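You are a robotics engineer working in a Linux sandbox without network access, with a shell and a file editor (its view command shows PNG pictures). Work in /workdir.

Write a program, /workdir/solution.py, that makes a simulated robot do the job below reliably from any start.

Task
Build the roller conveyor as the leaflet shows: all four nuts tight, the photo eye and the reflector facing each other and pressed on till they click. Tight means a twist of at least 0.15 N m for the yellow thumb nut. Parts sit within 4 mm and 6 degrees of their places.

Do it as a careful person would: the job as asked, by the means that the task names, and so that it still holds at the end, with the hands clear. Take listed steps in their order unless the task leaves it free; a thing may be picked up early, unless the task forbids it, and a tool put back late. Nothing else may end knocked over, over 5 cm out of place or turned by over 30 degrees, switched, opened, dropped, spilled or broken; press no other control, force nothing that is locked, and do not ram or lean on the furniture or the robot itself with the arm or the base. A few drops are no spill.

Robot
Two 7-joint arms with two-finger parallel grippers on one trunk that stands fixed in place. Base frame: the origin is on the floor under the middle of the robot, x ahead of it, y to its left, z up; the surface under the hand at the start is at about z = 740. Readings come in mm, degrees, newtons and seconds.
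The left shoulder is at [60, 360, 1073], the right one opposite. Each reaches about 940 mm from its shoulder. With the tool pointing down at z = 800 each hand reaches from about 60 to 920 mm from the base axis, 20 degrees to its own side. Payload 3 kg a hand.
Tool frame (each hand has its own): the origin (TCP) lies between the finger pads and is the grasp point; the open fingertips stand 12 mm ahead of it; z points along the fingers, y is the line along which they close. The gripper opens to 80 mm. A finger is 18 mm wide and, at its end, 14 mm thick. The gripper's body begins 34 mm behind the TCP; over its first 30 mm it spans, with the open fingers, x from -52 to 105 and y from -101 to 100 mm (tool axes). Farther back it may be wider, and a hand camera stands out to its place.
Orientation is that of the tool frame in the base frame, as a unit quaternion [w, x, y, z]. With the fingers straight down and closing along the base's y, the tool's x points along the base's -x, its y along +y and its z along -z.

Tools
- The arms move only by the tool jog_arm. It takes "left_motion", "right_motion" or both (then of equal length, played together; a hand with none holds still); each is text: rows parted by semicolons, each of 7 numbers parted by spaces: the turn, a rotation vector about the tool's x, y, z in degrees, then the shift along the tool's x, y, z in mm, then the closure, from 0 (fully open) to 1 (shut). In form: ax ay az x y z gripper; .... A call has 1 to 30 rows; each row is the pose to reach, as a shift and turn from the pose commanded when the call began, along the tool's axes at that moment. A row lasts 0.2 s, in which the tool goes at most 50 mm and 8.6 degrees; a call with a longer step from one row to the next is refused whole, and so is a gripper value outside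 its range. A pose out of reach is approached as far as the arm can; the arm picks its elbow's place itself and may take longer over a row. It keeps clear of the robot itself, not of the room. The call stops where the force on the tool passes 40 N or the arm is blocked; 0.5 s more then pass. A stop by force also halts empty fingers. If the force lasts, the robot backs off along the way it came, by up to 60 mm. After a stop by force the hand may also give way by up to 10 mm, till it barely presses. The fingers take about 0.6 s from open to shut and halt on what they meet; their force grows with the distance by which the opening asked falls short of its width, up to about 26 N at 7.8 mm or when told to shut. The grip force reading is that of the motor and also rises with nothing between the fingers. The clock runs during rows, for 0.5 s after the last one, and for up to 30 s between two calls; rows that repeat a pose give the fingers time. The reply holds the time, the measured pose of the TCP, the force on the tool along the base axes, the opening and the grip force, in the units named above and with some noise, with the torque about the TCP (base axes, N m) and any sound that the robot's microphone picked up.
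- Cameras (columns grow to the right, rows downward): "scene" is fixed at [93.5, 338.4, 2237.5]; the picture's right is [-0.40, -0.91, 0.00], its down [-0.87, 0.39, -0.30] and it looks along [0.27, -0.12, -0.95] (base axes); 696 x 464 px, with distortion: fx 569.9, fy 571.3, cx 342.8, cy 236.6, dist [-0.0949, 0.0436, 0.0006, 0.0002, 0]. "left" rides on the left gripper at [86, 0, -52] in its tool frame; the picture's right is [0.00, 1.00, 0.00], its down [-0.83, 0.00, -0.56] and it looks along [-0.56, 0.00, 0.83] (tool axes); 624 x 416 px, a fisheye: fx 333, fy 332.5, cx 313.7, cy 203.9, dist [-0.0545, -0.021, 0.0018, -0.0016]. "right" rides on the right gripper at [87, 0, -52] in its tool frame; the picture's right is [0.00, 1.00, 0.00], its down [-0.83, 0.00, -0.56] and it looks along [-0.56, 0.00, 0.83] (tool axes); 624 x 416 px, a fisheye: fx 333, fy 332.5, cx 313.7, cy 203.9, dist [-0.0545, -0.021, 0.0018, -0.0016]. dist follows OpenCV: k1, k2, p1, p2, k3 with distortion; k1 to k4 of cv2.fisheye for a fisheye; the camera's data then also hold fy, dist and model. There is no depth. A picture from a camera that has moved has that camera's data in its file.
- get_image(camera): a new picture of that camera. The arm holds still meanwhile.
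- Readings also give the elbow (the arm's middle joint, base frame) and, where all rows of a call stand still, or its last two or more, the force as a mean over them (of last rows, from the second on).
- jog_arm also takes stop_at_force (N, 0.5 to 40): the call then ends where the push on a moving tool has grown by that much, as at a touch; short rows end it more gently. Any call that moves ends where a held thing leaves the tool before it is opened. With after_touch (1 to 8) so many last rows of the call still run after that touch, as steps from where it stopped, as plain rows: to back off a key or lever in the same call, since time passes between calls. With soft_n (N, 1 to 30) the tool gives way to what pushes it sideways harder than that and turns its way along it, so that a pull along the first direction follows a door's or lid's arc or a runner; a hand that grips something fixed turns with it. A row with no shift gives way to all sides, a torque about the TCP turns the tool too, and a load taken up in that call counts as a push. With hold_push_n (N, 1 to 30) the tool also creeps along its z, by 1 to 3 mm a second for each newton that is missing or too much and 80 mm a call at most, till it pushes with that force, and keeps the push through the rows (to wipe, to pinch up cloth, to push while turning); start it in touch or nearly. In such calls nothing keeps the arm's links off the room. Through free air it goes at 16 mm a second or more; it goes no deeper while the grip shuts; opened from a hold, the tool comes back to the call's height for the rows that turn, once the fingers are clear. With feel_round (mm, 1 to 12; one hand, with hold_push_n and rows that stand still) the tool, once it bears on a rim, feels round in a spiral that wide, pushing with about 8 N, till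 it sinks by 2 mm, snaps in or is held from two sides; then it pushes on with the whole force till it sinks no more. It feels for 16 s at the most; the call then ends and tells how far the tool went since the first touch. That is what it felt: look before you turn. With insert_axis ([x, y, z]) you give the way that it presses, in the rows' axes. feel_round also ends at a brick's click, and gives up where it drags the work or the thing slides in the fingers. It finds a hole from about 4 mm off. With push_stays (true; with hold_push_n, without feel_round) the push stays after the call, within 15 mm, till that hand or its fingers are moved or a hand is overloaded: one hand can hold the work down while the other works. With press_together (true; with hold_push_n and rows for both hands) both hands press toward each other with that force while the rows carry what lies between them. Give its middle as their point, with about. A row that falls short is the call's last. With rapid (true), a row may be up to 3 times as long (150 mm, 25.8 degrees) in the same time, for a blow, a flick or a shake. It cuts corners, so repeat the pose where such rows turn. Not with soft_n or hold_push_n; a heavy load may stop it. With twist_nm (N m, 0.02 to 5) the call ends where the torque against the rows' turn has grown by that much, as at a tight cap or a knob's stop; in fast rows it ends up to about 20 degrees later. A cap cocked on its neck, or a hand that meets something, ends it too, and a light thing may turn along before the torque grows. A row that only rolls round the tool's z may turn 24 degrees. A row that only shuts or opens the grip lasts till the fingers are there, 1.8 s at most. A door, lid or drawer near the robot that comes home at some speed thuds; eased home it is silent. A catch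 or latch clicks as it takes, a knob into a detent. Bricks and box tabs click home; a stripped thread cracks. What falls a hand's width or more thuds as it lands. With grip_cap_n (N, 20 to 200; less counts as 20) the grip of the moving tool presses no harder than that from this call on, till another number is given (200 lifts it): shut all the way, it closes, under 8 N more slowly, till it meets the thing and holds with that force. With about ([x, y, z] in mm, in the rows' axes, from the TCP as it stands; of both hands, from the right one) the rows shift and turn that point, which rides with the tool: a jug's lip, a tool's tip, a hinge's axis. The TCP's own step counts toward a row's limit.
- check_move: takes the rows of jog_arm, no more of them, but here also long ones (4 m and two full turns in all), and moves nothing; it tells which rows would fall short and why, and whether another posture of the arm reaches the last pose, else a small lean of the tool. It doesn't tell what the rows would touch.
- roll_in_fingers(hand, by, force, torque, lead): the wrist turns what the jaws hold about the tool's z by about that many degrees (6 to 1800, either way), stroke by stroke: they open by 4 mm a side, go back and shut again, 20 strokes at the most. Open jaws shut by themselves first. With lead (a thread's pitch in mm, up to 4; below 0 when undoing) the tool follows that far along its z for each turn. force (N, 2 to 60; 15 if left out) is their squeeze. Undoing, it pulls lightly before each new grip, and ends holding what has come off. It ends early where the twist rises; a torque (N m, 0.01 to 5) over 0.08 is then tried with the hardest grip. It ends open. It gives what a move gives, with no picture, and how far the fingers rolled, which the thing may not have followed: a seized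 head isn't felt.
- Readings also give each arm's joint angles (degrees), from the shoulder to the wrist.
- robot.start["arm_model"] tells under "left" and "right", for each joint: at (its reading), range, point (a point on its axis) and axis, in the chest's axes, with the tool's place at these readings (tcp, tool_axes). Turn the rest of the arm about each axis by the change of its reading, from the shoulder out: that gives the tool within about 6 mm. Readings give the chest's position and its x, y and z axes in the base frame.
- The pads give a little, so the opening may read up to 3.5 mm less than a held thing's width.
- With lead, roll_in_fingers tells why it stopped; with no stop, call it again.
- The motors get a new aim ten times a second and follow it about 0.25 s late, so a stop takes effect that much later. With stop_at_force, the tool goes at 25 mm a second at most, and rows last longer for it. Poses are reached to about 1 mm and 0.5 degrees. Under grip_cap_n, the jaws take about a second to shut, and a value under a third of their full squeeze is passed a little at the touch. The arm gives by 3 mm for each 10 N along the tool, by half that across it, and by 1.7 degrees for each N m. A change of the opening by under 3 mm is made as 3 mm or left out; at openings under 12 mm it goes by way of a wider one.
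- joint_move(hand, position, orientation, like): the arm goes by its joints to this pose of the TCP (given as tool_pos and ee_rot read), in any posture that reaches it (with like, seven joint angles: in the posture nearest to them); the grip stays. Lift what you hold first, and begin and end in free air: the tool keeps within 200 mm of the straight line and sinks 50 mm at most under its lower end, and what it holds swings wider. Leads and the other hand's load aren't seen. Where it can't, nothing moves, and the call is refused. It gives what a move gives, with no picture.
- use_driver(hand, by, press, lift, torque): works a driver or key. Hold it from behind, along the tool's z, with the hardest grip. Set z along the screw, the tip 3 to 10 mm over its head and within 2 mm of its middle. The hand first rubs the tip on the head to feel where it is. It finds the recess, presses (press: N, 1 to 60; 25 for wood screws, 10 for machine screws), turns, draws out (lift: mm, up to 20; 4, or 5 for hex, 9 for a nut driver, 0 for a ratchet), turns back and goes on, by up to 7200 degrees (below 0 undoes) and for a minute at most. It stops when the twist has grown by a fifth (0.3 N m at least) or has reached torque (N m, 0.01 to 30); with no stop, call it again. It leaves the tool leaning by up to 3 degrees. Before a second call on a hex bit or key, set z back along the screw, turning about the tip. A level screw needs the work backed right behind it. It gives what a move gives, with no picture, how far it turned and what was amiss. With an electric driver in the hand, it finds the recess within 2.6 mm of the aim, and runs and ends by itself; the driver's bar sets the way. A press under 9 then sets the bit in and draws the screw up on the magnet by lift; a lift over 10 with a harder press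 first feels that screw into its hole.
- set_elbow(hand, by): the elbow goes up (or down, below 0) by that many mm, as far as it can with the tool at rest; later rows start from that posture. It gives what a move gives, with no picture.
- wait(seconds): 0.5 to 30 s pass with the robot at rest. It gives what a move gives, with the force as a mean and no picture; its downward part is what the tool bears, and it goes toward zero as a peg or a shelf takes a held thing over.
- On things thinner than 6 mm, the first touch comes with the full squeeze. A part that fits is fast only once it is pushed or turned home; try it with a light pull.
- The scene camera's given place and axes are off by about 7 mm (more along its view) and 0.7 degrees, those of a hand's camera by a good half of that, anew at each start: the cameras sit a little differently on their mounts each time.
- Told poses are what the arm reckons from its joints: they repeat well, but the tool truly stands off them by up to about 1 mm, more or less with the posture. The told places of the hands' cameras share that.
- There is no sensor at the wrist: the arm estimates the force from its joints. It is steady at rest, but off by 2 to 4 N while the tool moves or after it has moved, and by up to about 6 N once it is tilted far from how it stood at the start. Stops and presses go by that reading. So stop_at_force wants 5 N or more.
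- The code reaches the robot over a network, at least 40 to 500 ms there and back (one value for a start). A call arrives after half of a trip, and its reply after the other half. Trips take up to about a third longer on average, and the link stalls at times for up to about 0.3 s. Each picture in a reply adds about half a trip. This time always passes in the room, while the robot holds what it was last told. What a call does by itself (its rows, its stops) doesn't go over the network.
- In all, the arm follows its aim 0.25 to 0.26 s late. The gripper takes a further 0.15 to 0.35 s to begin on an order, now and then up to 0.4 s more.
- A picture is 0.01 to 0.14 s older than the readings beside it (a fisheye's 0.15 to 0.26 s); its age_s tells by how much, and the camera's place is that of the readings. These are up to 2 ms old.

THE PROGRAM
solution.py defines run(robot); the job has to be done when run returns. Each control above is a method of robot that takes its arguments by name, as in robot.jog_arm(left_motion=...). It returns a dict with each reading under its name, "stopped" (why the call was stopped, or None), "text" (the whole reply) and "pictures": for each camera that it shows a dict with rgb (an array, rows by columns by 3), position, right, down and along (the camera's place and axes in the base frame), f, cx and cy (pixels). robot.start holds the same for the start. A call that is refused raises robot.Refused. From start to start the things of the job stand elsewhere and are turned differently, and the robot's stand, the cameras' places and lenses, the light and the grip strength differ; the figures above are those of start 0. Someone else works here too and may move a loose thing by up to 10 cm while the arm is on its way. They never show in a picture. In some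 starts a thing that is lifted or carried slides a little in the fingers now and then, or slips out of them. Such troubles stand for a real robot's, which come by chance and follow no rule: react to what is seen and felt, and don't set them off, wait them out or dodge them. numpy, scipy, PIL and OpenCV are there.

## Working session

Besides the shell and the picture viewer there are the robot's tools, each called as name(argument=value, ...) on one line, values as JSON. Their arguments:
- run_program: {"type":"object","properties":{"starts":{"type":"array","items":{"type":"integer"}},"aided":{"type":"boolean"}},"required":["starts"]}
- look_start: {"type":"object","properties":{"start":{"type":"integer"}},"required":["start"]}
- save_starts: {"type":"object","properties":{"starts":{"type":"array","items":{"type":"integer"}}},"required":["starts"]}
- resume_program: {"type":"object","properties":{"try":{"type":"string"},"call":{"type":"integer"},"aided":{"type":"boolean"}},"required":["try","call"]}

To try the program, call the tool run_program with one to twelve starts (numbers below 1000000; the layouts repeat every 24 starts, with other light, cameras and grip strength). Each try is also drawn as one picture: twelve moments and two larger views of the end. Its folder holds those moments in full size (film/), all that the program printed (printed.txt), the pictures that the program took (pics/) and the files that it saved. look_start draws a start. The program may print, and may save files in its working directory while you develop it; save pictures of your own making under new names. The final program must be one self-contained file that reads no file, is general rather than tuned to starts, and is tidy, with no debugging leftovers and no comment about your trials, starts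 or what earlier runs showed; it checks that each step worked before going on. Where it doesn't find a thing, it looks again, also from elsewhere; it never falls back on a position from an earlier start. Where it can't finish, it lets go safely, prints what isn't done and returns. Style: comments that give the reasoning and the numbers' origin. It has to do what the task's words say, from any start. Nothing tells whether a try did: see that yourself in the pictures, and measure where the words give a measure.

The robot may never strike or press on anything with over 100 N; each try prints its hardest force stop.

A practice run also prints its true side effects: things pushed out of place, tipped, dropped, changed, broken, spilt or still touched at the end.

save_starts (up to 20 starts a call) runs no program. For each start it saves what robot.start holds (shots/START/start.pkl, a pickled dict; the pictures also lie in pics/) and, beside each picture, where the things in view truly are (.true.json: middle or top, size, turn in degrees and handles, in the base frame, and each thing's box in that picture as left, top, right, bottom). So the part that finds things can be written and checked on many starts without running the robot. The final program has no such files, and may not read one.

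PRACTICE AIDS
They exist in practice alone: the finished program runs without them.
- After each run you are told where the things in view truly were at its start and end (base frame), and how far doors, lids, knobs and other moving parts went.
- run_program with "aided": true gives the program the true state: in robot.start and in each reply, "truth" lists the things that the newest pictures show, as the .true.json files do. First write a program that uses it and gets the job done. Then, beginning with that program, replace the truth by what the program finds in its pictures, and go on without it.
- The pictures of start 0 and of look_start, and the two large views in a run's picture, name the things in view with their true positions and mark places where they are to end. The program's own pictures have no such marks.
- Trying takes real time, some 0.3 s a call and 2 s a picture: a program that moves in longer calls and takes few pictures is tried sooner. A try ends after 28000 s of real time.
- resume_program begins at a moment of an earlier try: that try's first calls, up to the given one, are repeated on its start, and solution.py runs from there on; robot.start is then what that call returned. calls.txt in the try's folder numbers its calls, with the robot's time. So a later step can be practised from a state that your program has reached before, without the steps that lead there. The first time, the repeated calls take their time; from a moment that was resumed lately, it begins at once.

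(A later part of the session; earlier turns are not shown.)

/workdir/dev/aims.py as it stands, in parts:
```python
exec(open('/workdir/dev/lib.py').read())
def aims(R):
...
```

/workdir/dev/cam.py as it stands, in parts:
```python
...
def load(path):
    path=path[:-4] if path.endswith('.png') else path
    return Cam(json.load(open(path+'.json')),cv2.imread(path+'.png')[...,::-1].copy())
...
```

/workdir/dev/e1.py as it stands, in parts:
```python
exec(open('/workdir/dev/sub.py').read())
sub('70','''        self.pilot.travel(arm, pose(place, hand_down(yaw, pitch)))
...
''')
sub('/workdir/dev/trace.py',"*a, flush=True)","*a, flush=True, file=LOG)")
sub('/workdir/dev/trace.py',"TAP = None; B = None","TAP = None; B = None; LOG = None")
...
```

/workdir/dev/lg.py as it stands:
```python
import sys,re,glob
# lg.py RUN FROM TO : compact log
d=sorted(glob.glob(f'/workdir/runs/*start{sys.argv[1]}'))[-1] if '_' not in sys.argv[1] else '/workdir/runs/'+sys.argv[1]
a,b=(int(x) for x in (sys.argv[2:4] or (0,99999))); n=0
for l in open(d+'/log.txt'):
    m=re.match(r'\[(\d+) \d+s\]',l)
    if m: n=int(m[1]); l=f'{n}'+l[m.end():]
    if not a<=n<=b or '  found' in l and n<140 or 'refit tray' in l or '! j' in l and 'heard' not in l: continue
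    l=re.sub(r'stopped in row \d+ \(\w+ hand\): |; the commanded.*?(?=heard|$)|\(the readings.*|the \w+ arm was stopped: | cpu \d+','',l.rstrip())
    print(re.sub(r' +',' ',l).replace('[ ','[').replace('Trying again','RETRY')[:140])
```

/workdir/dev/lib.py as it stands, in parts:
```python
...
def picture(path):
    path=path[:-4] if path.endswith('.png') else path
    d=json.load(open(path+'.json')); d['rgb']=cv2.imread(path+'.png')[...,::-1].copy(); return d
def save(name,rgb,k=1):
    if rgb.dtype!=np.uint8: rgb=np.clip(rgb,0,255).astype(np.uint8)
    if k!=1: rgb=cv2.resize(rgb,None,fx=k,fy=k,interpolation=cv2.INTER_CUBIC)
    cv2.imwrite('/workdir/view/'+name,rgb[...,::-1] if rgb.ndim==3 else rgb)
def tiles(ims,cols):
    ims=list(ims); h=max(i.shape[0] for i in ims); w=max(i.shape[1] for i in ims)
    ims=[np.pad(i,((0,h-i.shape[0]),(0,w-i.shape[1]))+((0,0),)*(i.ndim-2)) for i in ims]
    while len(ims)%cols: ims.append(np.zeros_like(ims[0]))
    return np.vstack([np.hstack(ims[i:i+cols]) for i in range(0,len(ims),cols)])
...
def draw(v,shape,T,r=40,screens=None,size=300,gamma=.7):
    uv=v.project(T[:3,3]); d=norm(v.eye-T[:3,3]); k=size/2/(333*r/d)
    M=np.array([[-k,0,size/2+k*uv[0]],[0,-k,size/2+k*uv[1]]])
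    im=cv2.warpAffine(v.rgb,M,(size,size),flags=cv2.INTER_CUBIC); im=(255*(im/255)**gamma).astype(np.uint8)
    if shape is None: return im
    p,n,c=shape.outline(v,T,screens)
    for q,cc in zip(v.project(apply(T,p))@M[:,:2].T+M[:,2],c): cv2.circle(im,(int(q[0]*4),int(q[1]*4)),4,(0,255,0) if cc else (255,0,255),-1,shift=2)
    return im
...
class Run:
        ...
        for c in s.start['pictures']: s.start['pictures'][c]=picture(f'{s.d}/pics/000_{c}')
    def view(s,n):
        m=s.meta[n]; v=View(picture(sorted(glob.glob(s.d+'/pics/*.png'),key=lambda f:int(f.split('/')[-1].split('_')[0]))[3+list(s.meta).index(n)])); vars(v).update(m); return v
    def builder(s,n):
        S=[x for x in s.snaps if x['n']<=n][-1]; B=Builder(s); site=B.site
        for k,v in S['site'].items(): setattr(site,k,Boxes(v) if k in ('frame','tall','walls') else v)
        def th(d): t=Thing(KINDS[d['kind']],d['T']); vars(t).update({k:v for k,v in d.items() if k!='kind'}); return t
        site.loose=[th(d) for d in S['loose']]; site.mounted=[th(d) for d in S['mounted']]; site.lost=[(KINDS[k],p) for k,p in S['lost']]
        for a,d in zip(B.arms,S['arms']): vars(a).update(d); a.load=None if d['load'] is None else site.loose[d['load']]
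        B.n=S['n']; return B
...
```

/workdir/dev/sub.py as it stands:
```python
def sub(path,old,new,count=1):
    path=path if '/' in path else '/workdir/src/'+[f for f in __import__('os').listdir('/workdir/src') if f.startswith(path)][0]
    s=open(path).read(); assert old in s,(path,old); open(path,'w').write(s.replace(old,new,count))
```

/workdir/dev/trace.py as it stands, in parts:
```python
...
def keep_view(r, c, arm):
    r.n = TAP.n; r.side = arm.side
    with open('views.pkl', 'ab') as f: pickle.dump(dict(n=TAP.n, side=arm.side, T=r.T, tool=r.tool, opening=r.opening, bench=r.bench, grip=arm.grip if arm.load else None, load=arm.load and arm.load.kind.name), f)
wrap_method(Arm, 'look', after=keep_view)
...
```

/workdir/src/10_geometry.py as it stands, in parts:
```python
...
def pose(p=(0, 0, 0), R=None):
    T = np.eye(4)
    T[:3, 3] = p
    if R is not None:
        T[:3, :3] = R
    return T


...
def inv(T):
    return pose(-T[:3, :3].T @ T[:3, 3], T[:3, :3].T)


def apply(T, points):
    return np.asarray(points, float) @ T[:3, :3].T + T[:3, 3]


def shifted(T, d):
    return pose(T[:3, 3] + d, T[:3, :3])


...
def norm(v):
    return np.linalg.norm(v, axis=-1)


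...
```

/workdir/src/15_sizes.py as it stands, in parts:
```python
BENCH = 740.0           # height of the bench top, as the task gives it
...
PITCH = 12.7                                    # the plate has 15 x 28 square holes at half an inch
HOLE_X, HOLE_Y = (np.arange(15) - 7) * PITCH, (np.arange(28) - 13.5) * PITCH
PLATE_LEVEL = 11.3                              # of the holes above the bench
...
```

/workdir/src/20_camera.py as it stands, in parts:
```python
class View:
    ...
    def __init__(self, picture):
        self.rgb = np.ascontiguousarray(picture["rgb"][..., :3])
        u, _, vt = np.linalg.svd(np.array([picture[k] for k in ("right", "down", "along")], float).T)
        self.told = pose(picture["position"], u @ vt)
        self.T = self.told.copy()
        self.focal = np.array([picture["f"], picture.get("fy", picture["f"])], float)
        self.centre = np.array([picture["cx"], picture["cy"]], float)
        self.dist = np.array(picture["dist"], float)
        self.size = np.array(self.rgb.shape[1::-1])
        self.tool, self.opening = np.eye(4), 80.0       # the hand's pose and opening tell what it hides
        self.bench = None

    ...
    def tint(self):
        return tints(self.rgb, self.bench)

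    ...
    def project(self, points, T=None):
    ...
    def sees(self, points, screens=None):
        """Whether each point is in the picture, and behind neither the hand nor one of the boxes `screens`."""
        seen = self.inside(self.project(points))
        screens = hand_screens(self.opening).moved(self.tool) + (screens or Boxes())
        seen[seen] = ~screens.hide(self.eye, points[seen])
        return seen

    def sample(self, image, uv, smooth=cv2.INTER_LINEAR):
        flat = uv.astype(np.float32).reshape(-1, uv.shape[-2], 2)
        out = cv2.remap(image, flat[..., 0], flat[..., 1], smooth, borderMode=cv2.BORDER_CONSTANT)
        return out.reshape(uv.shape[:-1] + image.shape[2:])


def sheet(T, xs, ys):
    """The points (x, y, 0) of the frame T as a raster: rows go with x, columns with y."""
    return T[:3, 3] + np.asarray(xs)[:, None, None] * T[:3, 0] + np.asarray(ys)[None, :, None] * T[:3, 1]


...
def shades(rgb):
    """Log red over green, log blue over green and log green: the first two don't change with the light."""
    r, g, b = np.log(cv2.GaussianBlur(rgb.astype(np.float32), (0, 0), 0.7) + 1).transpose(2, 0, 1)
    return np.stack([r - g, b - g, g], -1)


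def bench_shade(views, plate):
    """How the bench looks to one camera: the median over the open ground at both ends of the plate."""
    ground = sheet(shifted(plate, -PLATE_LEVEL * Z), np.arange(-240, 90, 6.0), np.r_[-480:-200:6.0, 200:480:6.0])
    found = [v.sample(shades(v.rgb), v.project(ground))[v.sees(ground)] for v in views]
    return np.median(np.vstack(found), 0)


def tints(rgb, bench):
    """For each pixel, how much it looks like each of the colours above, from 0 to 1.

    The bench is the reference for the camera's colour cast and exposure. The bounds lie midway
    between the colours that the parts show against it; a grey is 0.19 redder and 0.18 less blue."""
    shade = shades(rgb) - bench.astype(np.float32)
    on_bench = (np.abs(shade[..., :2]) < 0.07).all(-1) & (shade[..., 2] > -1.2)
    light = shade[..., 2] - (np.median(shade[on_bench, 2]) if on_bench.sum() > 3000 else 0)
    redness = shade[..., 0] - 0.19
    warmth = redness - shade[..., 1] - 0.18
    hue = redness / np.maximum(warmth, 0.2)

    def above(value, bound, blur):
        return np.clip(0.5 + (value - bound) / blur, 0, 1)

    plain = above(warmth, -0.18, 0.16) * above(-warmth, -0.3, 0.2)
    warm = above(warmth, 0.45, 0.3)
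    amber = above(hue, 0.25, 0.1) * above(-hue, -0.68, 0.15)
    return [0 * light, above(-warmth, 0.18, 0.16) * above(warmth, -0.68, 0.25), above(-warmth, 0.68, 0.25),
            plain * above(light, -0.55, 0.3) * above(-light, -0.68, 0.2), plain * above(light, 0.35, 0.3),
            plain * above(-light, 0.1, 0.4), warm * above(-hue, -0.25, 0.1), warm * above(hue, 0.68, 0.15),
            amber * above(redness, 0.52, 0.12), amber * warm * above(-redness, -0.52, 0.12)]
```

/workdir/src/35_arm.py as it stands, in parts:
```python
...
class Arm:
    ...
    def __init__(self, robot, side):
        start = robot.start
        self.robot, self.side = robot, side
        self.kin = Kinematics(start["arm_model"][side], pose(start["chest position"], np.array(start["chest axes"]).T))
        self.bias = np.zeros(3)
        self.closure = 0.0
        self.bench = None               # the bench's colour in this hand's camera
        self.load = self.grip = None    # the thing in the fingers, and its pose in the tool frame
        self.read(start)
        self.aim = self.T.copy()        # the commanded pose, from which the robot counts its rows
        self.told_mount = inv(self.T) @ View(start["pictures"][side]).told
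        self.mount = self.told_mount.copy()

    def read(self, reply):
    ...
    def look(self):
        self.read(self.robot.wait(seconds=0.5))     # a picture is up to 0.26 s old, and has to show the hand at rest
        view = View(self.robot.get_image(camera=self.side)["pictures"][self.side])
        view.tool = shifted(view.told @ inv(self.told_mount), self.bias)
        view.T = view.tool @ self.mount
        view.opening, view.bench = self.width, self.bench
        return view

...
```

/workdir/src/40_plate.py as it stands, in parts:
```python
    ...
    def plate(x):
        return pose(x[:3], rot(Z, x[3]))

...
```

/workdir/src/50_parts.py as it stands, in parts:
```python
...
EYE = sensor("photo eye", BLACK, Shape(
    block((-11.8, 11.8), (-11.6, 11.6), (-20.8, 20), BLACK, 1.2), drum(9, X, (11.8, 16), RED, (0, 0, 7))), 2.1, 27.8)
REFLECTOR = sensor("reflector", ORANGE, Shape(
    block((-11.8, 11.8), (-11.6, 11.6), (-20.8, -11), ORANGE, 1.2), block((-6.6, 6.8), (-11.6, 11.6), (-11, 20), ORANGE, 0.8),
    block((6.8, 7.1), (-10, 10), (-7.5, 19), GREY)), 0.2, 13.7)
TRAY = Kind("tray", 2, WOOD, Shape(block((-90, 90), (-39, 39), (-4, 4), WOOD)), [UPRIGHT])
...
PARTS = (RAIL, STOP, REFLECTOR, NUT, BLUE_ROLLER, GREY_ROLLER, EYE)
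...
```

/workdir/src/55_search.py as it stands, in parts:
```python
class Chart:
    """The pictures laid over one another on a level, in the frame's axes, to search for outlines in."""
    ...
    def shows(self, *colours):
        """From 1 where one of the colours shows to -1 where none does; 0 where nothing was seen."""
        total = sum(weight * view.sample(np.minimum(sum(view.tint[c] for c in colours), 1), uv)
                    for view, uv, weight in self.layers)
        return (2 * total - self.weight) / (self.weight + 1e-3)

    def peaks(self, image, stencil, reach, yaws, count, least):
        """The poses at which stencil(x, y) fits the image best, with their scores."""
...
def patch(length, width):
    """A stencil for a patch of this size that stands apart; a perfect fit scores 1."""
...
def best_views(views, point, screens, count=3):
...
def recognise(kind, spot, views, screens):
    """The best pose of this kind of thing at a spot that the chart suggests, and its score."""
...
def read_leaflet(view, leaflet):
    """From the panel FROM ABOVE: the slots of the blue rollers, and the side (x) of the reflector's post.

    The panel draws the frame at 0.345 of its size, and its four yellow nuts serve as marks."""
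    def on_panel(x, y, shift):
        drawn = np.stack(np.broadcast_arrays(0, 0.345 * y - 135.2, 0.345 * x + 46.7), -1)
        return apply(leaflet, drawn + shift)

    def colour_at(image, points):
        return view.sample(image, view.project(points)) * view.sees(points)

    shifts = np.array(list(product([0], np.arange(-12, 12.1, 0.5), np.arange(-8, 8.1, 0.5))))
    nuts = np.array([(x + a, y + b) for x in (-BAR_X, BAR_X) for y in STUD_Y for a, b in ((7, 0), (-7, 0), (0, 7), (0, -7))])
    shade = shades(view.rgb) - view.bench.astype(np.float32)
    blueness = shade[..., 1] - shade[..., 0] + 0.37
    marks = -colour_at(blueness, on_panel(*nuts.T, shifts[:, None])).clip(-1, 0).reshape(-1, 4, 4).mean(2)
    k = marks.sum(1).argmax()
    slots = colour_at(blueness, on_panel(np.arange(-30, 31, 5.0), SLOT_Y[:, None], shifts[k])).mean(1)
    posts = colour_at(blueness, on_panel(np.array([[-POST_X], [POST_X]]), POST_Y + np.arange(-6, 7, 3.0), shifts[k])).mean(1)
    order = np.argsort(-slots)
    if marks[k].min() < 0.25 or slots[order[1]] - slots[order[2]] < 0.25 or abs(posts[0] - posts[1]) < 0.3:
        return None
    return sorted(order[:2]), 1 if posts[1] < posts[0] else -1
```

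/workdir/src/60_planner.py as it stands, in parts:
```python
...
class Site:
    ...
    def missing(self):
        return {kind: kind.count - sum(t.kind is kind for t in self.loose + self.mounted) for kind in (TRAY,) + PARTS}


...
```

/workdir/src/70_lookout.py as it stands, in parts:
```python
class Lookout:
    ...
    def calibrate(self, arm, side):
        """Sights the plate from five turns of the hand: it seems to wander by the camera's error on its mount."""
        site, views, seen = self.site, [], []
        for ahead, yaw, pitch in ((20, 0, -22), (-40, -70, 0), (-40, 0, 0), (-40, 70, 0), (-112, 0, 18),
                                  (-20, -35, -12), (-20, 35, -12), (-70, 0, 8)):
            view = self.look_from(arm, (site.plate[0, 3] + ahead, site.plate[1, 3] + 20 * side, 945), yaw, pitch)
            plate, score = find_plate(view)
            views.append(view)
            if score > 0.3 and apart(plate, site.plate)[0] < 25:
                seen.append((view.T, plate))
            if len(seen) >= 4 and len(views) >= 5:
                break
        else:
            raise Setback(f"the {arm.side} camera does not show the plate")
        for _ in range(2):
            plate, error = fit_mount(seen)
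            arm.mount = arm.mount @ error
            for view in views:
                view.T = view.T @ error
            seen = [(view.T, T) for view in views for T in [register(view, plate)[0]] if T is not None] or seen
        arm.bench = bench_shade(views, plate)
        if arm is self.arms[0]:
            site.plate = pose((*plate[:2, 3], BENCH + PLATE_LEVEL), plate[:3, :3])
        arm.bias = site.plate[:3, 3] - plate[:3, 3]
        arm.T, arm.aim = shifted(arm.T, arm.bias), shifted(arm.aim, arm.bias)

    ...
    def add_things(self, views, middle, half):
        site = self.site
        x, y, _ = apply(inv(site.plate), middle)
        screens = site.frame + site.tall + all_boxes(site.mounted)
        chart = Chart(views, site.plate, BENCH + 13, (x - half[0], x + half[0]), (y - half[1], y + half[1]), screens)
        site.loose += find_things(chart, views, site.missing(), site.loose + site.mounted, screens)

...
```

```bash
cd /workdir; cp -r src src_bak_1400; cat > dev/q.py <<'EOF'
exec(open('/workdir/dev/sub.py').read())
s=open('/workdir/src/20_camera.py').read()
a=s.index('def bench_shade'); b=s.index('    def above(')
s=s[:a]+'''def camera_shade(views, plate):
    """How one camera renders things: its colour cast by the plate's bare metal, its brightness by the bench."""
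    metal = sheet(plate, HOLE_X[1:] - PITCH / 2, HOLE_Y[1:] - PITCH / 2)
    ground = sheet(shifted(plate, -PLATE_LEVEL * Z), np.arange(-240, 90, 6.0), np.r_[-480:-200:6.0, 200:480:6.0])
    metal, ground = (np.median(np.vstack([v.sample(shades(v.rgb), v.project(points))[v.sees(points)] for v in views]), 0)
                     for points in (metal, ground))
    return np.array([metal[0] + 0.05, metal[1], ground[2]], np.float32)     # the metal is a little less red than white


def tints(rgb, neutral):
    """For each pixel, how much it looks like each of the colours above, from 0 to 1.

    The bounds lie midway between the colours that the parts show. The bench, 0.19 less red and
    0.18 bluer than white, is the measure of lightness in each picture."""
    shade = shades(rgb) - neutral
    on_bench = (np.abs(shade[..., :2] - (-0.19, 0.18)) < 0.07).all(-1) & (shade[..., 2] > -1.2)
    light = shade[..., 2] - (np.median(shade[on_bench, 2]) if on_bench.sum() > 3000 else 0)
    redness = shade[..., 0]
    warmth = redness - shade[..., 1]
    hue = redness / np.maximum(warmth, 0.2)

'''+s[b:]
s=s.replace('self.bench = None','self.neutral = None').replace('tints(self.rgb, self.bench)','tints(self.rgb, self.neutral)')
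open('/workdir/src/20_camera.py','w').write(s)
sub('35',"self.bench = None               # the bench's colour in this hand's camera","self.neutral = None             # how this hand's camera renders a plain grey")
sub('35',"view.opening, view.bench = self.width, self.bench","view.opening, view.neutral = self.width, self.neutral")
sub('70',"arm.bench = bench_shade(views, plate)","arm.neutral = camera_shade(views, plate)")
sub('55',"""    shade = shades(view.rgb) - view.bench.astype(np.float32)
    blueness = shade[..., 1] - shade[..., 0] + 0.37""","""    shade = shades(view.rgb) - view.neutral
    blueness = shade[..., 1] - shade[..., 0]""")
sub('/workdir/dev/trace.py',"bench=r.bench","neutral=r.neutral")
sub('/workdir/dev/lib.py',"""    def view(s,n):
        m=s.meta[n];""","""        s.files=sorted(glob.glob(s.d+'/pics/*.png'),key=lambda f:int(f.split('/')[-1].split('_')[0]))
        s.neutral={}
        if any('bench' in m for m in s.meta.values()):
            f=s.d+'/neutral.pkl'
            if not glob.glob(f): pickle.dump({side:camera_shade([s.view(n) for n,m in s.meta.items() if m['side']==side and m['bench'] is None][-5:],s.snaps[0]['site']['plate']) for side in ('left','right')},open(f,'wb'))
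            s.neutral=pickle.load(open(f,'rb'))
            for m in s.meta.values(): m['neutral']=None if m['bench'] is None else s.neutral[m['side']]
    def view(s,n):
        m=s.meta[n];""")
sub('/workdir/dev/lib.py',"""picture(sorted(glob.glob(s.d+'/pics/*.png'),key=lambda f:int(f.split('/')[-1].split('_')[0]))[3+list(s.meta).index(n)])""","picture(s.files[3+list(s.meta).index(n)])")
sub('/workdir/dev/lib.py',"vars(a).update(d); a.load","vars(a).update(d); a.neutral=s.neutral.get(a.side,a.neutral); a.load")
sub('/workdir/dev/d1.py',"R.meta[n]['bench']","R.meta[n]['neutral']")
EOF
python dev/q.py; grep -n "bench_shade\|\.bench\b" src/*.py | grep -v "site.bench\|self.bench"; cat > dev/d1.py <<'EOF'
exec(open('/workdir/dev/lib.py').read())
# replays the first stock-taking of runs and compares with the truth
ALL=['019_start0']+[f'020_start{s}' for s in range(25,37) if s not in (34,35)]+[f'025_start{s}' for s in range(37,49)]
def truth_all(R,upto):
    out=[]
    for r in R.replies[:upto]:
        if isinstance(r[2],dict):
            for t in r[2].get('truth') or []:
                if not any(o['name']==t['name'] and norm(np.subtract(o['centre'],t['centre']))<3 for o in out): out.append(t)
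    return out
args=sys.argv[1:]
for r in (ALL[0::2] if args==['a'] else ALL[1::2] if args==['b'] else args):
    R=Run(r); S=R.snaps[0]; B=R.builder(S['n']); ns=[n for n in R.meta if n<=S['n']]
    first=[n for n in ns if R.meta[n]['neutral'] is not None][-15:]
    V=[R.view(n) for n in first]; t0=time.time(); B.site.loose=[]; T,half=B.site.bench; B.lookout.add_things(V,T[:3,3],half); tr=truth_all(R,S['n']+1); out=[]
    for t in B.site.loose:
        m=min((x for x in tr if t.kind.name in x['name'] or t.kind is TRAY and 'cradle' in x['name']),key=lambda x:norm(t.T[:2,3]-x['centre'][:2]),default=None)
        d=t.T[:3,3]-m['centre'] if m else np.full(3,99)
        if 50>np.abs(d).max()>2.5 and t.kind not in (EYE,TRAY) or np.abs(d).max()>50 and t.kind not in (REFLECTOR,TRAY) or t.score<0.78: out.append(f'{t.kind.name} {t.T[:3,3].round()} d{d.round(1)} s{t.score:.2f}')
    print(r[-2:],'%.0fs'%(time.time()-t0),{k.name:n for k,n in B.site.missing().items() if n},out,flush=True)
EOF
export OMP_NUM_THREADS=1; python dev/d1.py a > /tmp/a.txt & python dev/d1.py b > /tmp/b.txt; wait; cat /tmp/a.txt /tmp/b.txt | sort
```

```text
25 14s {} ['blue roller [ 606. -186.  751.] d[-0.8  1.  -0.2] s0.74', 'blue roller [405. 262. 751.] d[ 0.1  0.4 -0.1] s0.76', 'grey roller [ 398. -278.  751.] d[-0.1  1.  -0.2] s0.73', 'grey roller [488. 472. 751.] d[ 0.1 -0.3 -0.2] s0.74', 'photo eye [ 499. -229.  752.] d[ 2.  -0.8 -0.4] s0.76']
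26 11s {} ['blue roller [430. 334. 751.] d[0.8 1.3 0. ] s0.73', 'blue roller [ 517. -270.  751.] d[ 0.7  0.2 -0.2] s0.77']
27 12s {} ['tray [544. 325. 744.] d[99 99 99] s0.61', 'blue roller [ 332. -440.  751.] d[-0.  -0.1 -0.2] s0.73', 'blue roller [542. 346. 759.] d[-0.3 -0.4 -0.2] s0.77']
28 11s {} ['tray [569. 318. 744.] d[99 99 99] s0.65', 'blue roller [269. 245. 751.] d[ 0.4  0.6 -0.1] s0.78', 'grey roller [ 423. -354.  751.] d[ 0.4  0.1 -0.1] s0.78']
29 11s {} ['tray [ 503. -294.  744.] d[99 99 99] s0.63', 'guide rail [282.   8. 748.] d[ 0.1 -0.2 -0.1] s0.76', 'blue roller [543. 427. 751.] d[ 0.  -0.3 -0.1] s0.76', 'blue roller [ 505. -315.  759.] d[ 0.5 -0.2 -0.3] s0.77', 'grey roller [345. 368. 751.] d[ 0.1 -0.1 -0.2] s0.74', 'grey roller [538. 197. 751.] d[ 0.6 -0.2 -0.1] s0.71']
30 9s {} ['tray [ 594. -259.  744.] d[99 99 99] s0.75', 'tray [684. 298. 744.] d[99 99 99] s0.73', 'reflector [ 492. -178.  752.] d[ 0.   0.5 -0.4] s0.78', 'blue roller [ 608. -143.  751.] d[-0.2 -0.  -0.1] s0.78', 'grey roller [ 419. -266.  751.] d[ 0.8 -0.1 -0.2] s0.77']
31 9s {} ['tray [570. 314. 744.] d[99 99 99] s0.76', 'tray [ 561. -277.  744.] d[99 99 99] s0.68', 'guide rail [291. -37. 748.] d[ 0.7 -0.2 -0.2] s0.76', 'blue roller [493. 236. 751.] d[ 0.4  0.5 -1.8] s0.77', 'grey roller [348. 271. 751.] d[ 0.1 -0.5 -0.2] s0.74', 'grey roller [357. 438. 751.] d[ 0.2 -0.8 -0.2] s0.71', 'grey roller [596. 456. 751.] d[ 0.1 -0.5 -0.3] s0.76', 'photo eye [ 334. -298.  751.] d[-1.  -2.4 -0.5] s0.76']
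32 8s {} ['tray [595. 370. 744.] d[99 99 99] s0.73', 'tray [ 561. -238.  744.] d[99 99 99] s0.62', 'guide rail [338.  -6. 748.] d[-0.4 -0.1 -0.3] s0.70', 'blue roller [699. 466. 751.] d[ 0.4 -0.8 -0.2] s0.74', 'grey roller [407. 493. 751.] d[-0.7 -1.  -0.1] s0.72', 'grey roller [468. 381. 751.] d[ 0.4 -0.4 -0.3] s0.77']
33 9s {} ['tray [645. 370. 744.] d[99 99 99] s0.68', 'blue roller [ 637. -427.  751.] d[-1.1 -0.7 -0.2] s0.75', 'blue roller [645. 392. 759.] d[ 0.2  0.5 -0.2] s0.74', 'grey roller [ 448. -396.  751.] d[-1.3  0.4 -0.2] s0.70', 'grey roller [509. 272. 751.] d[-0.  -0.1 -0.3] s0.73', 'grey roller [532. 447. 751.] d[-0.5 -0.1 -0.3] s0.76']
36 10s {} ['tray [595. 271. 744.] d[99 99 99] s0.77', 'grey roller [447. 442. 751.] d[ 0.4  0.3 -0.2] s0.69', 'grey roller [394. 248. 751.] d[-0.4  0.  -0.2] s0.77', 'grey roller [ 468. -467.  751.] d[ 0.   0.9 -0.2] s0.78', 'photo eye [ 428. -246.  752.] d[ 1.2 -0.3 -0.4] s0.76']
37 9s {} ['tray [694. 318. 744.] d[99 99 99] s0.66', 'guide rail [445.  13. 748.] d[-0.   0.5 -0.3] s0.73', 'reflector [ 445. -288.  752.] d[99 99 99] s0.71', 'blue roller [527. 356. 751.] d[ 0.1  0.2 -0. ] s0.73', 'blue roller [ 533. -180.  751.] d[-0.5  0.6 -0.1] s0.76', 'grey roller [785. 321. 751.] d[-0.1  0.4 -0.2] s0.78', 'grey roller [438. 320. 751.] d[ 0.6  0.3 -0.1] s0.71']
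38 13s {} ['tray [ 631. -253.  744.] d[ -13.8 -623.1   -2.1] s0.77', 'tray [645. 369. 744.] d[ 0.2 -0.8 -2. ] s0.62', 'blue roller [ 765. -328.  751.] d[-0.1 -0.5 -0.3] s0.76', 'blue roller [645. 390. 759.] d[ 0.1 -0.8 -0.1] s0.74', 'grey roller [493. 300. 751.] d[-0.4 -1.  -0.3] s0.74', 'grey roller [ 397. -309.  751.] d[-0.1 -1.1 -0.2] s0.71', 'photo eye [ 444. -149.  752.] d[-2.9 -0.5 -0.5] s0.74']
39 11s {} ['reflector [ 416. -174.  752.] d[ 0.7  0.7 -0.4] s0.73', 'blue roller [564. 324. 751.] d[ 0.3  0.6 -0.2] s0.77', 'grey roller [ 883. -304.  751.] d[-0.3  0.5 -0.2] s0.73', 'grey roller [885. 286. 751.] d[ 0.5  0.7 -0.2] s0.74']
40 11s {} ['tray [ 692. -337.  744.] d[99 99 99] s0.72', 'tray [643. 263. 744.] d[99 99 99] s0.55', 'blue roller [412. 266. 751.] d[-0.3  0.6 -0.2] s0.76', 'photo eye [ 382. -245.  752.] d[-2.5  1.  -0.4] s0.70']
41 10s {} ['guide rail [493. 153. 748.] d[ 0.6  0.  -0.4] s0.78', 'reflector [486. -84. 752.] d[99 99 99] s0.66', 'blue roller [ 738. -439.  751.] d[ 0.6  0.4 -0.2] s0.77', 'blue roller [819. 368. 751.] d[ 0.2  0.7 -0.2] s0.78', 'grey roller [483. 443. 751.] d[-0.4  0.4 -0.3] s0.68', 'grey roller [686. 476. 751.] d[-0.4 -0.2 -0.2] s0.78', 'grey roller [ 761. -172.  751.] d[ 0.1 -0.3 -0.2] s0.75', 'photo eye [ 638. -193.  752.] d[ 0.2 -2.3 -0.4] s0.71']
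42 13s {'reflector': 1} ['tray [ 835. -328.  744.] d[99 99 99] s0.78', 'tray [744. 270. 744.] d[99 99 99] s0.64', 'guide rail [575. -74. 748.] d[-0.2  0.8 -0.4] s0.73', 'blue roller [ 716. -418.  751.] d[-0.4 -0.1 -0.2] s0.73', 'grey roller [ 532. -344.  748.] d[-0.4  1.2 -3.3] s0.72', 'grey roller [529. 324. 751.] d[-0.6 -0.2 -0.1] s0.74', 'grey roller [747. 414. 751.] d[-0.5  0.6 -0.1] s0.76']
43 16s {} ['tray [669. 278. 744.] d[99 99 99] s0.73', 'blue roller [ 625. -546.  751.] d[ 0.6  0.6 -0.2] s0.71', 'blue roller [668. 299. 759.] d[ 0.9  1.  -0.3] s0.77', 'grey roller [471. 208. 751.] d[ 1.   1.5 -0.3] s0.73', 'grey roller [552. 440. 751.] d[-0.   1.3 -0.1] s0.76']
44 10s {} ['tray [ 601. -337.  744.] d[99 99 99] s0.73', 'tray [585. 268. 744.] d[99 99 99] s0.72', 'reflector [ 422. -370.  752.] d[99 99 99] s0.76', 'grey roller [526. 429. 751.] d[ 0.4  0.  -0.2] s0.78', 'photo eye [ 350. -460.  752.] d[-2.2  0.6 -0.4] s0.77']
45 13s {} ['tray [644. 269. 744.] d[99 99 99] s0.72', 'blue roller [505. 184. 751.] d[-0.2 -0.7 -0.1] s0.75']
46 10s {'reflector': 1} ['tray [ 734. -299.  744.] d[99 99 99] s0.75', 'photo eye [ 367. -125.  751.] d[-2.   0.8 -0.5] s0.75']
47 10s {'tray': 1} ['blue roller [ 669. -415.  751.] d[ 0.1 -0.7 -0.1] s0.77', 'blue roller [703. 518. 751.] d[-0.5 -1.3 -0.1] s0.76', 'grey roller [569. 305. 759.] d[-0.4 -1.1 -0.1] s0.77']
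48 10s {} ['tray [ 598. -214.  744.] d[99 99 99] s0.74', 'tray [595. 370. 744.] d[99 99 99] s0.61', 'blue roller [595. 390. 759.] d[ 0.1 -0.5 -0.2] s0.77', 'grey roller [755. 473. 751.] d[ 0.2 -0.9 -0.1] s0.74', 'grey roller [ 596. -150.  759.] d[-0.6  0.2 -0.1] s0.76']
t0 17s {} ['tray [ 600. -213.  744.] d[ 0.7  1.9 -2.1] s0.62', 'tray [596. 371. 744.] d[ -3.2 585.9  -2. ] s0.56', 'blue roller [596. 392. 759.] d[ 0.6  0.7 -0.3] s0.76', 'blue roller [ 762. -308.  751.] d[ 0.8 -0.1 -0.2] s0.77', 'grey roller [755. 475. 751.] d[ 0.3  0.5 -0.3] s0.78']
```

```bash
cd /workdir; cat > dev/q.py <<'EOF'
exec(open('/workdir/dev/lib.py').read())
ims=[]
for s,kind,p in ((42,REFLECTOR,None),(46,REFLECTOR,None),(47,TRAY,(600,335))):
    R=Run(s); S=R.snaps[0]; B=R.builder(S['n']); site=B.site
    if p is None:
        L=[t for x in R.snaps for t in x['loose'] if t['kind']==kind.name]
        p=L[0]['T'][:2,3]
    V=[R.view(n) for n in [n for n in R.meta if n<=S['n'] and R.meta[n]['neutral'] is not None][-15:]]
    screens=site.frame+site.tall; spot=pose((*p,753),site.plate[:3,:3])
    bv=best_views(V,spot[:3,3],screens)
    x,y,_=apply(inv(site.plate),spot[:3,3]); chart=Chart(V,site.plate,BENCH+13,(x-150,x+150),(y-150,y+150),screens)
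    im=chart.shows(kind.colour); ims.append(cv2.resize(np.dstack([(im+1)*127]*3).astype(np.uint8),(300,300)))
    length,width=np.abs(kind.rests[0]@np.ptp(kind.corners,axis=0))[:2]
    spots=chart.peaks(im,patch(length,width),2*int(np.hypot(length,width)/4)+12,np.arange(0,180,min(500/length,15)),4,0.1)
    print(s,p,[(sp[:2,3],recognise(kind,sp,V,screens)[1]) for sp in spots])
    T,sc=recognise(kind,spots[0] if spots else spot,V,screens)
    for v in (bv+bv)[:3]:
        ims.append(draw(v,kind.shape,T,r=60 if kind is not TRAY else 130,gamma=1))
        F=kind.shape.faces[kind.shape.face_colour==kind.colour]; F=F[(F[:,1]@T[2,:3])>0.9,0]; print('  ',np.median(v.sample(shades(v.rgb)-v.neutral,v.project(apply(T,F))[None])[0],0))
save('a.png',tiles(ims,4))
EOF
python dev/q.py
```

```text
42 [ 471.18 -169.37] [(array([ 469.18, -169.37]), np.float64(0.6931395932226172))]
   [ 0.46 -0.41  0.48]
   [ 0.62 -0.87 -0.03]
   [ 0.5  -0.49  0.47]
46 [ 392.32 -352.67] [(array([ 396.32, -350.67]), np.float64(0.40887408613665305))]
   [ 0.47 -0.36  0.36]
   [ 0.52 -0.46  0.35]
   [ 0.58 -0.68  0.03]
47 (600, 335) [(array([606.02, 360.99]), np.float64(0.5021511178037597)), (array([618.04, 380.98]), np.float64(0.4311598907330267)), (array([662.12, 466.94]), np.float64(0.24921415676937936)), (array([648.08, 428.96]), np.float64(0.4121590813781027))]
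   [ 0.15 -0.22  0.13]
   [ 0.19 -0.37 -0.22]
   [ 0.08 -0.13  0.04]
```

View /workdir/view/a.png

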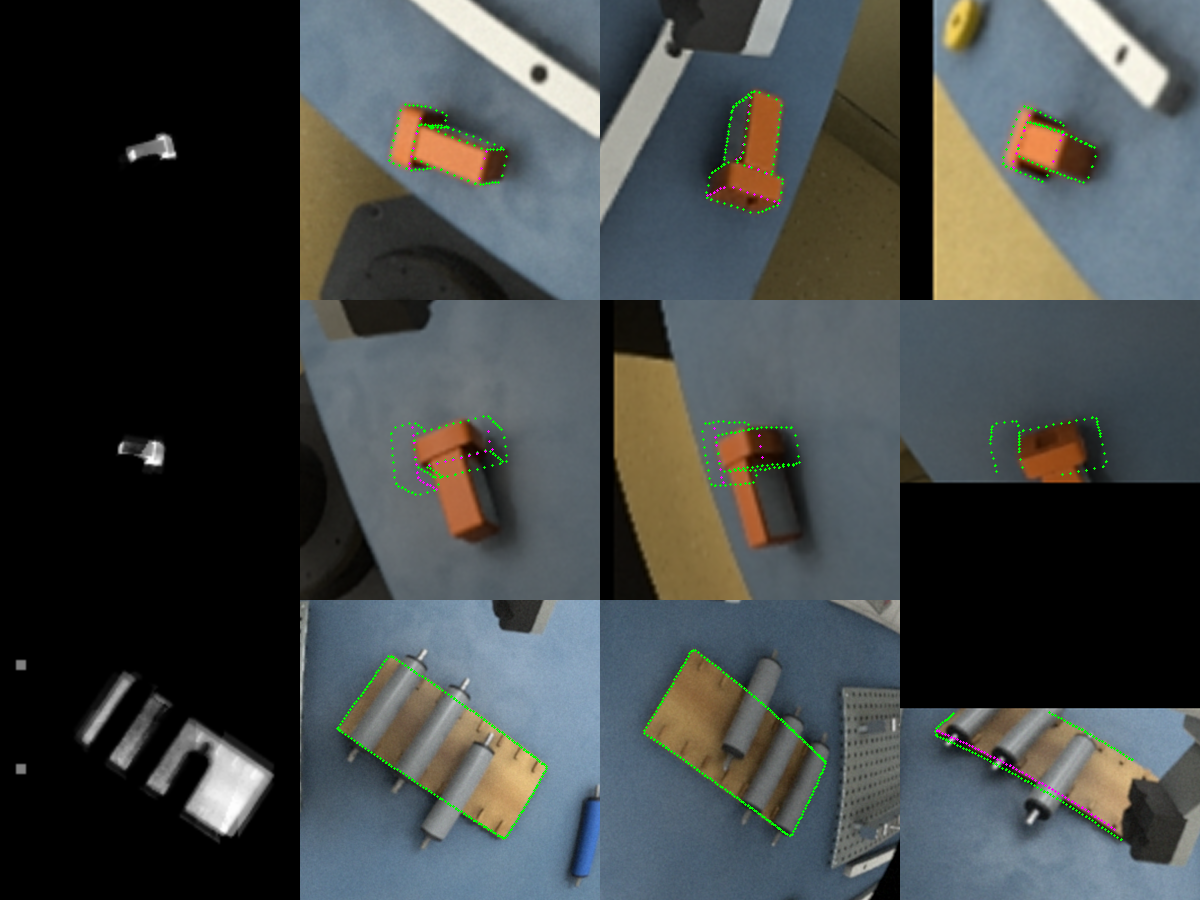

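```bash
cd /workdir; cat > dev/q.py <<'EOF'
exec(open('/workdir/dev/sub.py').read())
sub('20',"amber * above(redness, 0.52, 0.12), amber * warm * above(-redness, -0.52, 0.12)]","amber * above(redness, 0.41, 0.12), amber * above(warmth, 0.3, 0.2) * above(-redness, -0.52, 0.12)]")
sub('60',"for kind in (TRAY,) + PARTS}","for kind in PARTS + (TRAY,)}")
sub('/workdir/dev/d1.py',"""        if 50>np.abs(d).max()>2.5 and t.kind not in (EYE,TRAY) or np.abs(d).max()>50 and t.kind not in (REFLECTOR,TRAY) or t.score<0.78: out.append(f'{t.kind.name} {t.T[:3,3].round()} d{d.round(1)} s{t.score:.2f}')
""","""        if 50>np.abs(d).max()>3.5 and t.kind not in (EYE,TRAY) or np.abs(d).max()>50 and t.kind not in (REFLECTOR,TRAY) or t.score<0.68: out.append(f'{t.kind.name} {t.T[:3,3].round()} d{d.round(1)} s{t.score:.2f}')
""")
EOF
python dev/q.py;export OMP_NUM_THREADS=1; python dev/d1.py a > /tmp/a.txt & python dev/d1.py b > /tmp/b.txt; wait; cat /tmp/a.txt /tmp/b.txt | sort
```

```text
25 13s {} []
26 11s {} []
27 13s {} []
28 12s {} []
29 10s {} []
30 10s {} []
31 10s {} []
32 13s {} []
33 12s {} []
36 12s {} []
37 13s {} []
38 13s {} []
39 14s {} []
40 13s {} []
41 13s {} []
42 11s {} []
43 13s {} []
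44 11s {} []
45 12s {} []
46 12s {} []
47 14s {} []
48 9s {} []
t0 13s {} []
```

```bash
cd /workdir; grep -c "does not go into its seat" runs/025*/log.txt; grep -h "Trying again" runs/025*/log.txt | sed 's/stopped in row [0-9]* //; s/; the comm.*//' | cut -c1-110 | sort | uniq -c | sort -rn | head -20; grep -l "blocked" runs/025*/log.txt;  grep -c "grey roller does not go" runs/025*/log.txt
```

```text
runs/025_start37/log.txt:15
runs/025_start38/log.txt:27
runs/025_start39/log.txt:16
runs/025_start40/log.txt:0
runs/025_start41/log.txt:0
runs/025_start42/log.txt:7
runs/025_start43/log.txt:0
runs/025_start44/log.txt:15
runs/025_start45/log.txt:16
runs/025_start46/log.txt:28
runs/025_start47/log.txt:12
runs/025_start48/log.txt:10
    130 Trying again: the thumb nut does not go into its seat
     61 Trying again: the right arm was stopped: (right hand): the force on the tool passed its limit at 40 N (the rea
     60 Trying again: the left arm was stopped: (left hand): the force on the tool passed its limit at 40 N (the readi
     25 Trying again: the guide rail does not lie as it did
     18 Trying again: the thumb nut does not lie as it did
     16 Trying again: the grey roller does not go into its seat
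     12 Trying again: the left fingers met something on their way down
      9 Trying again: the right arm was stopped: (right hand): the held thing left the tool
      9 Trying again: the left arm was stopped: (left hand): the held thing left the tool
      5 Trying again: the grey roller does not lie as it did
      4 Trying again: the guide rail is not in the fingers as it should be
      2 Trying again: the left arm was stopped: (left hand): the force on the tool passed its limit at 42 N (the readi
      2 Trying again: something lies where the grey roller was to go
      1 Trying again: there is no room to push the grey roller
      1 Trying again: the right arm was stopped: stopped (right hand): the held thing left the tool
      1 Trying again: the right arm was stopped: (right hand): the force on the tool passed its limit at 42 N (the rea
      1 Trying again: the right arm was stopped: (right hand): the arm was blocked (forearm on something outside)
      1 Trying again: the left arm was stopped: stopped (left hand): the held thing left the tool
      1 Trying again: the left arm was stopped: (left hand): the force on the tool passed its limit at 43 N (the readi
      1 Trying again: the left arm was stopped: (left hand): the force on the tool passed its limit at 41 N (the readi
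runs/025_start42/log.txt
runs/025_start37/log.txt:0
runs/025_start38/log.txt:0
runs/025_start39/log.txt:0
runs/025_start40/log.txt:0
runs/025_start41/log.txt:0
runs/025_start42/log.txt:0
runs/025_start43/log.txt:0
runs/025_start44/log.txt:0
runs/025_start45/log.txt:16
runs/025_start46/log.txt:0
runs/025_start47/log.txt:0
runs/025_start48/log.txt:0
```

```bash
cd /workdir; python dev/lg.py 45 110 420 | grep -v "seat \|load \|insert" | head -40; grep -B8 -A3 "arm was blocked" runs/025_start42/log.txt | cut -c1-200 | head -16; for s in $(seq 37 48); do grep "found" runs/025_start$s/log.txt | awk '$NF<0.72' | sed 's/ [0-9]*s\]//; s/up .*\]//' | awk -v s=$s '{gsub(/\[/,"",$1); if($1>140) printf "%s:%s; ", s,$0}' | tr -s ' ' | cut -c1-400; done
```

```text
112 missing {}
112 PICK right blue roller (505,184,751) -> (614,-85,802) lean 8 cost 1.3
120 gone grey roller (634,153,751)
149 missing {'grey roller': 1}
152 missing {'grey roller': 1}
157 found grey roller (695,27,763) 90 up [-0. -0. 1.] 0.59
157 missing {}
157 PUSH right blue roller (618,-242,751) [-102.6 -9.5 0. ] lean 10 cost 3.7
171 refit blue roller (519,-251,751) [0.3 1.6 0.1] 1.4
171 gone grey roller (439,-189,751)
175 missing {'grey roller': 1}
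178 missing {'grey roller': 1}
181 missing {'grey roller': 1}
184 missing {'grey roller': 1}
187 missing {'grey roller': 1}
190 found grey roller (676,-144,759) 91 up [0. 0. 1.] 0.68
190 missing {}
190 PICK right blue roller (519,-250,751) -> (614,-161,802) lean 8 cost 1.2
195 refit guide rail (387,-77,748) [1.6 -0.7 0.4] 0.1
216 PICK right grey roller (760,-499,751) -> (615,-47,802) lean 0 cost 0.5
RETRY: the grey roller does not sit in its place
257 missing {'grey roller': 1}
260 missing {'grey roller': 1}
263 missing {'grey roller': 1}
266 missing {'grey roller': 1}
269 missing {'grey roller': 1}
272 missing {'grey roller': 1}
272 PICK right grey roller (379,-357,751) -> (615,-47,802) lean 0 cost 1.9
RETRY: the grey roller does not go into its seat
393 put down at (510,270,751)
404 refit grey roller (510,270,751) [-0.7 -1.6 -0. ] 0.1
410 refit guide rail (388,-78,748) [-2. -0.1 -0.1] 0.1
410 PICK left grey roller (510,268,751) -> (615,-47,802) lean 0 cost 1.5
[2461 3920s]   thread False [-1.3 -0.6 17.1] F [-1.2  0.1  1. ]
Trying again: the thumb nut does not go into its seat
[2463 3926s]   put down at (489,195,748)
[2467 3930s]   load [ 0.1  0.  -0.1] [-0.  0. -0.]
[2479 3946s]   gone thumb nut (437,-430,752)
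[2482 3949s]   found thumb nut (239,-267,748) 0 up [0. 0. 1.] 0.62
[2482 3949s]   missing {} cpu 169
[2482 3949s] PICK right thumb nut (239,-267,748) -> (662,86,834) lean 0 cost 5.8 cpu 169
[2485 3958s]   ! jog_arm stopped in row 3 (right hand): the arm was blocked (forearm on something outside); the commanded pose is now the measured one
Trying again: the right arm was stopped: stopped in row 3 (right hand): the arm was blocked (forearm on something outside); the commanded pose is now the measured one
[2485 3958s] GIVEN UP the thumb nut could not be mounted
[2491 3967s]   gone thumb nut (239,-267,748)
[2491 3967s] PICK left thumb nut (488,195,748) -> (663,-142,834) lean 0 cost 18.7 cpu 175
38:4959 found thumb nut (268,-396,748) -0 0.71; 38:4974 found thumb nut (280,-328,748) -0 0.64; 
40:876 found thumb nut (340,-111,748) -0 0.57; 40:888 found thumb nut (331,-206,752) -1 0.66; 40:917 found thumb nut (212,-329,748) -0 0.66; 40:931 found thumb nut (331,-410,752) -1 0.62; 
42:744 found thumb nut (435,-79,748) 0 0.62; 42:757 found thumb nut (427,-239,748) 0 0.65; 42:825 found thumb nut (349,-342,748) 0 0.67; 42:2482 found thumb nut (239,-267,748) 0 0.62; 42:2542 found thumb nut (372,-261,748) 0 0.63; 42:2542 found thumb nut (434,-257,752) -1 0.62; 42:2556 found thumb nut (358,-357,748) 0 0.65; 42:2556 found thumb nut (368,-316,752) -0 0.64; 42:2573 found thumb nut (4
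44:561 found thumb nut (289,-1,752) -4 0.61; 44:703 found thumb nut (202,-76,748) -0 0.60; 
45:157 found grey roller (695,27,763) 90 0.59; 45:190 found grey roller (676,-144,759) 91 0.68; 45:555 found grey roller (663,125,759) 0 0.62; 45:555 found grey roller (592,125,759) -0 0.58; 45:2329 found grey roller (645,122,759) -0 0.60; 45:2355 found grey roller (529,13,759) 88 0.58; 45:2390 found grey roller (439,-188,751) 94 0.67; 45:2467 found grey roller (699,23,759) 90 0.68; 45:2480 found 
46:3178 found reflector (392,-353,752) 51 0.64; 46:5821 found thumb nut (335,-424,752) -0 0.61; 46:5821 found thumb nut (335,-311,752) 0 0.59; 46:5933 found thumb nut (770,157,748) 0 0.62; 46:5959 found thumb nut (511,85,752) 0 0.71; 46:6069 found thumb nut (751,157,748) 0 0.58; 46:6902 found thumb nut (290,-285,752) 0 0.57; 
47:974 found tray (614,355,744) 57 0.71; 
```

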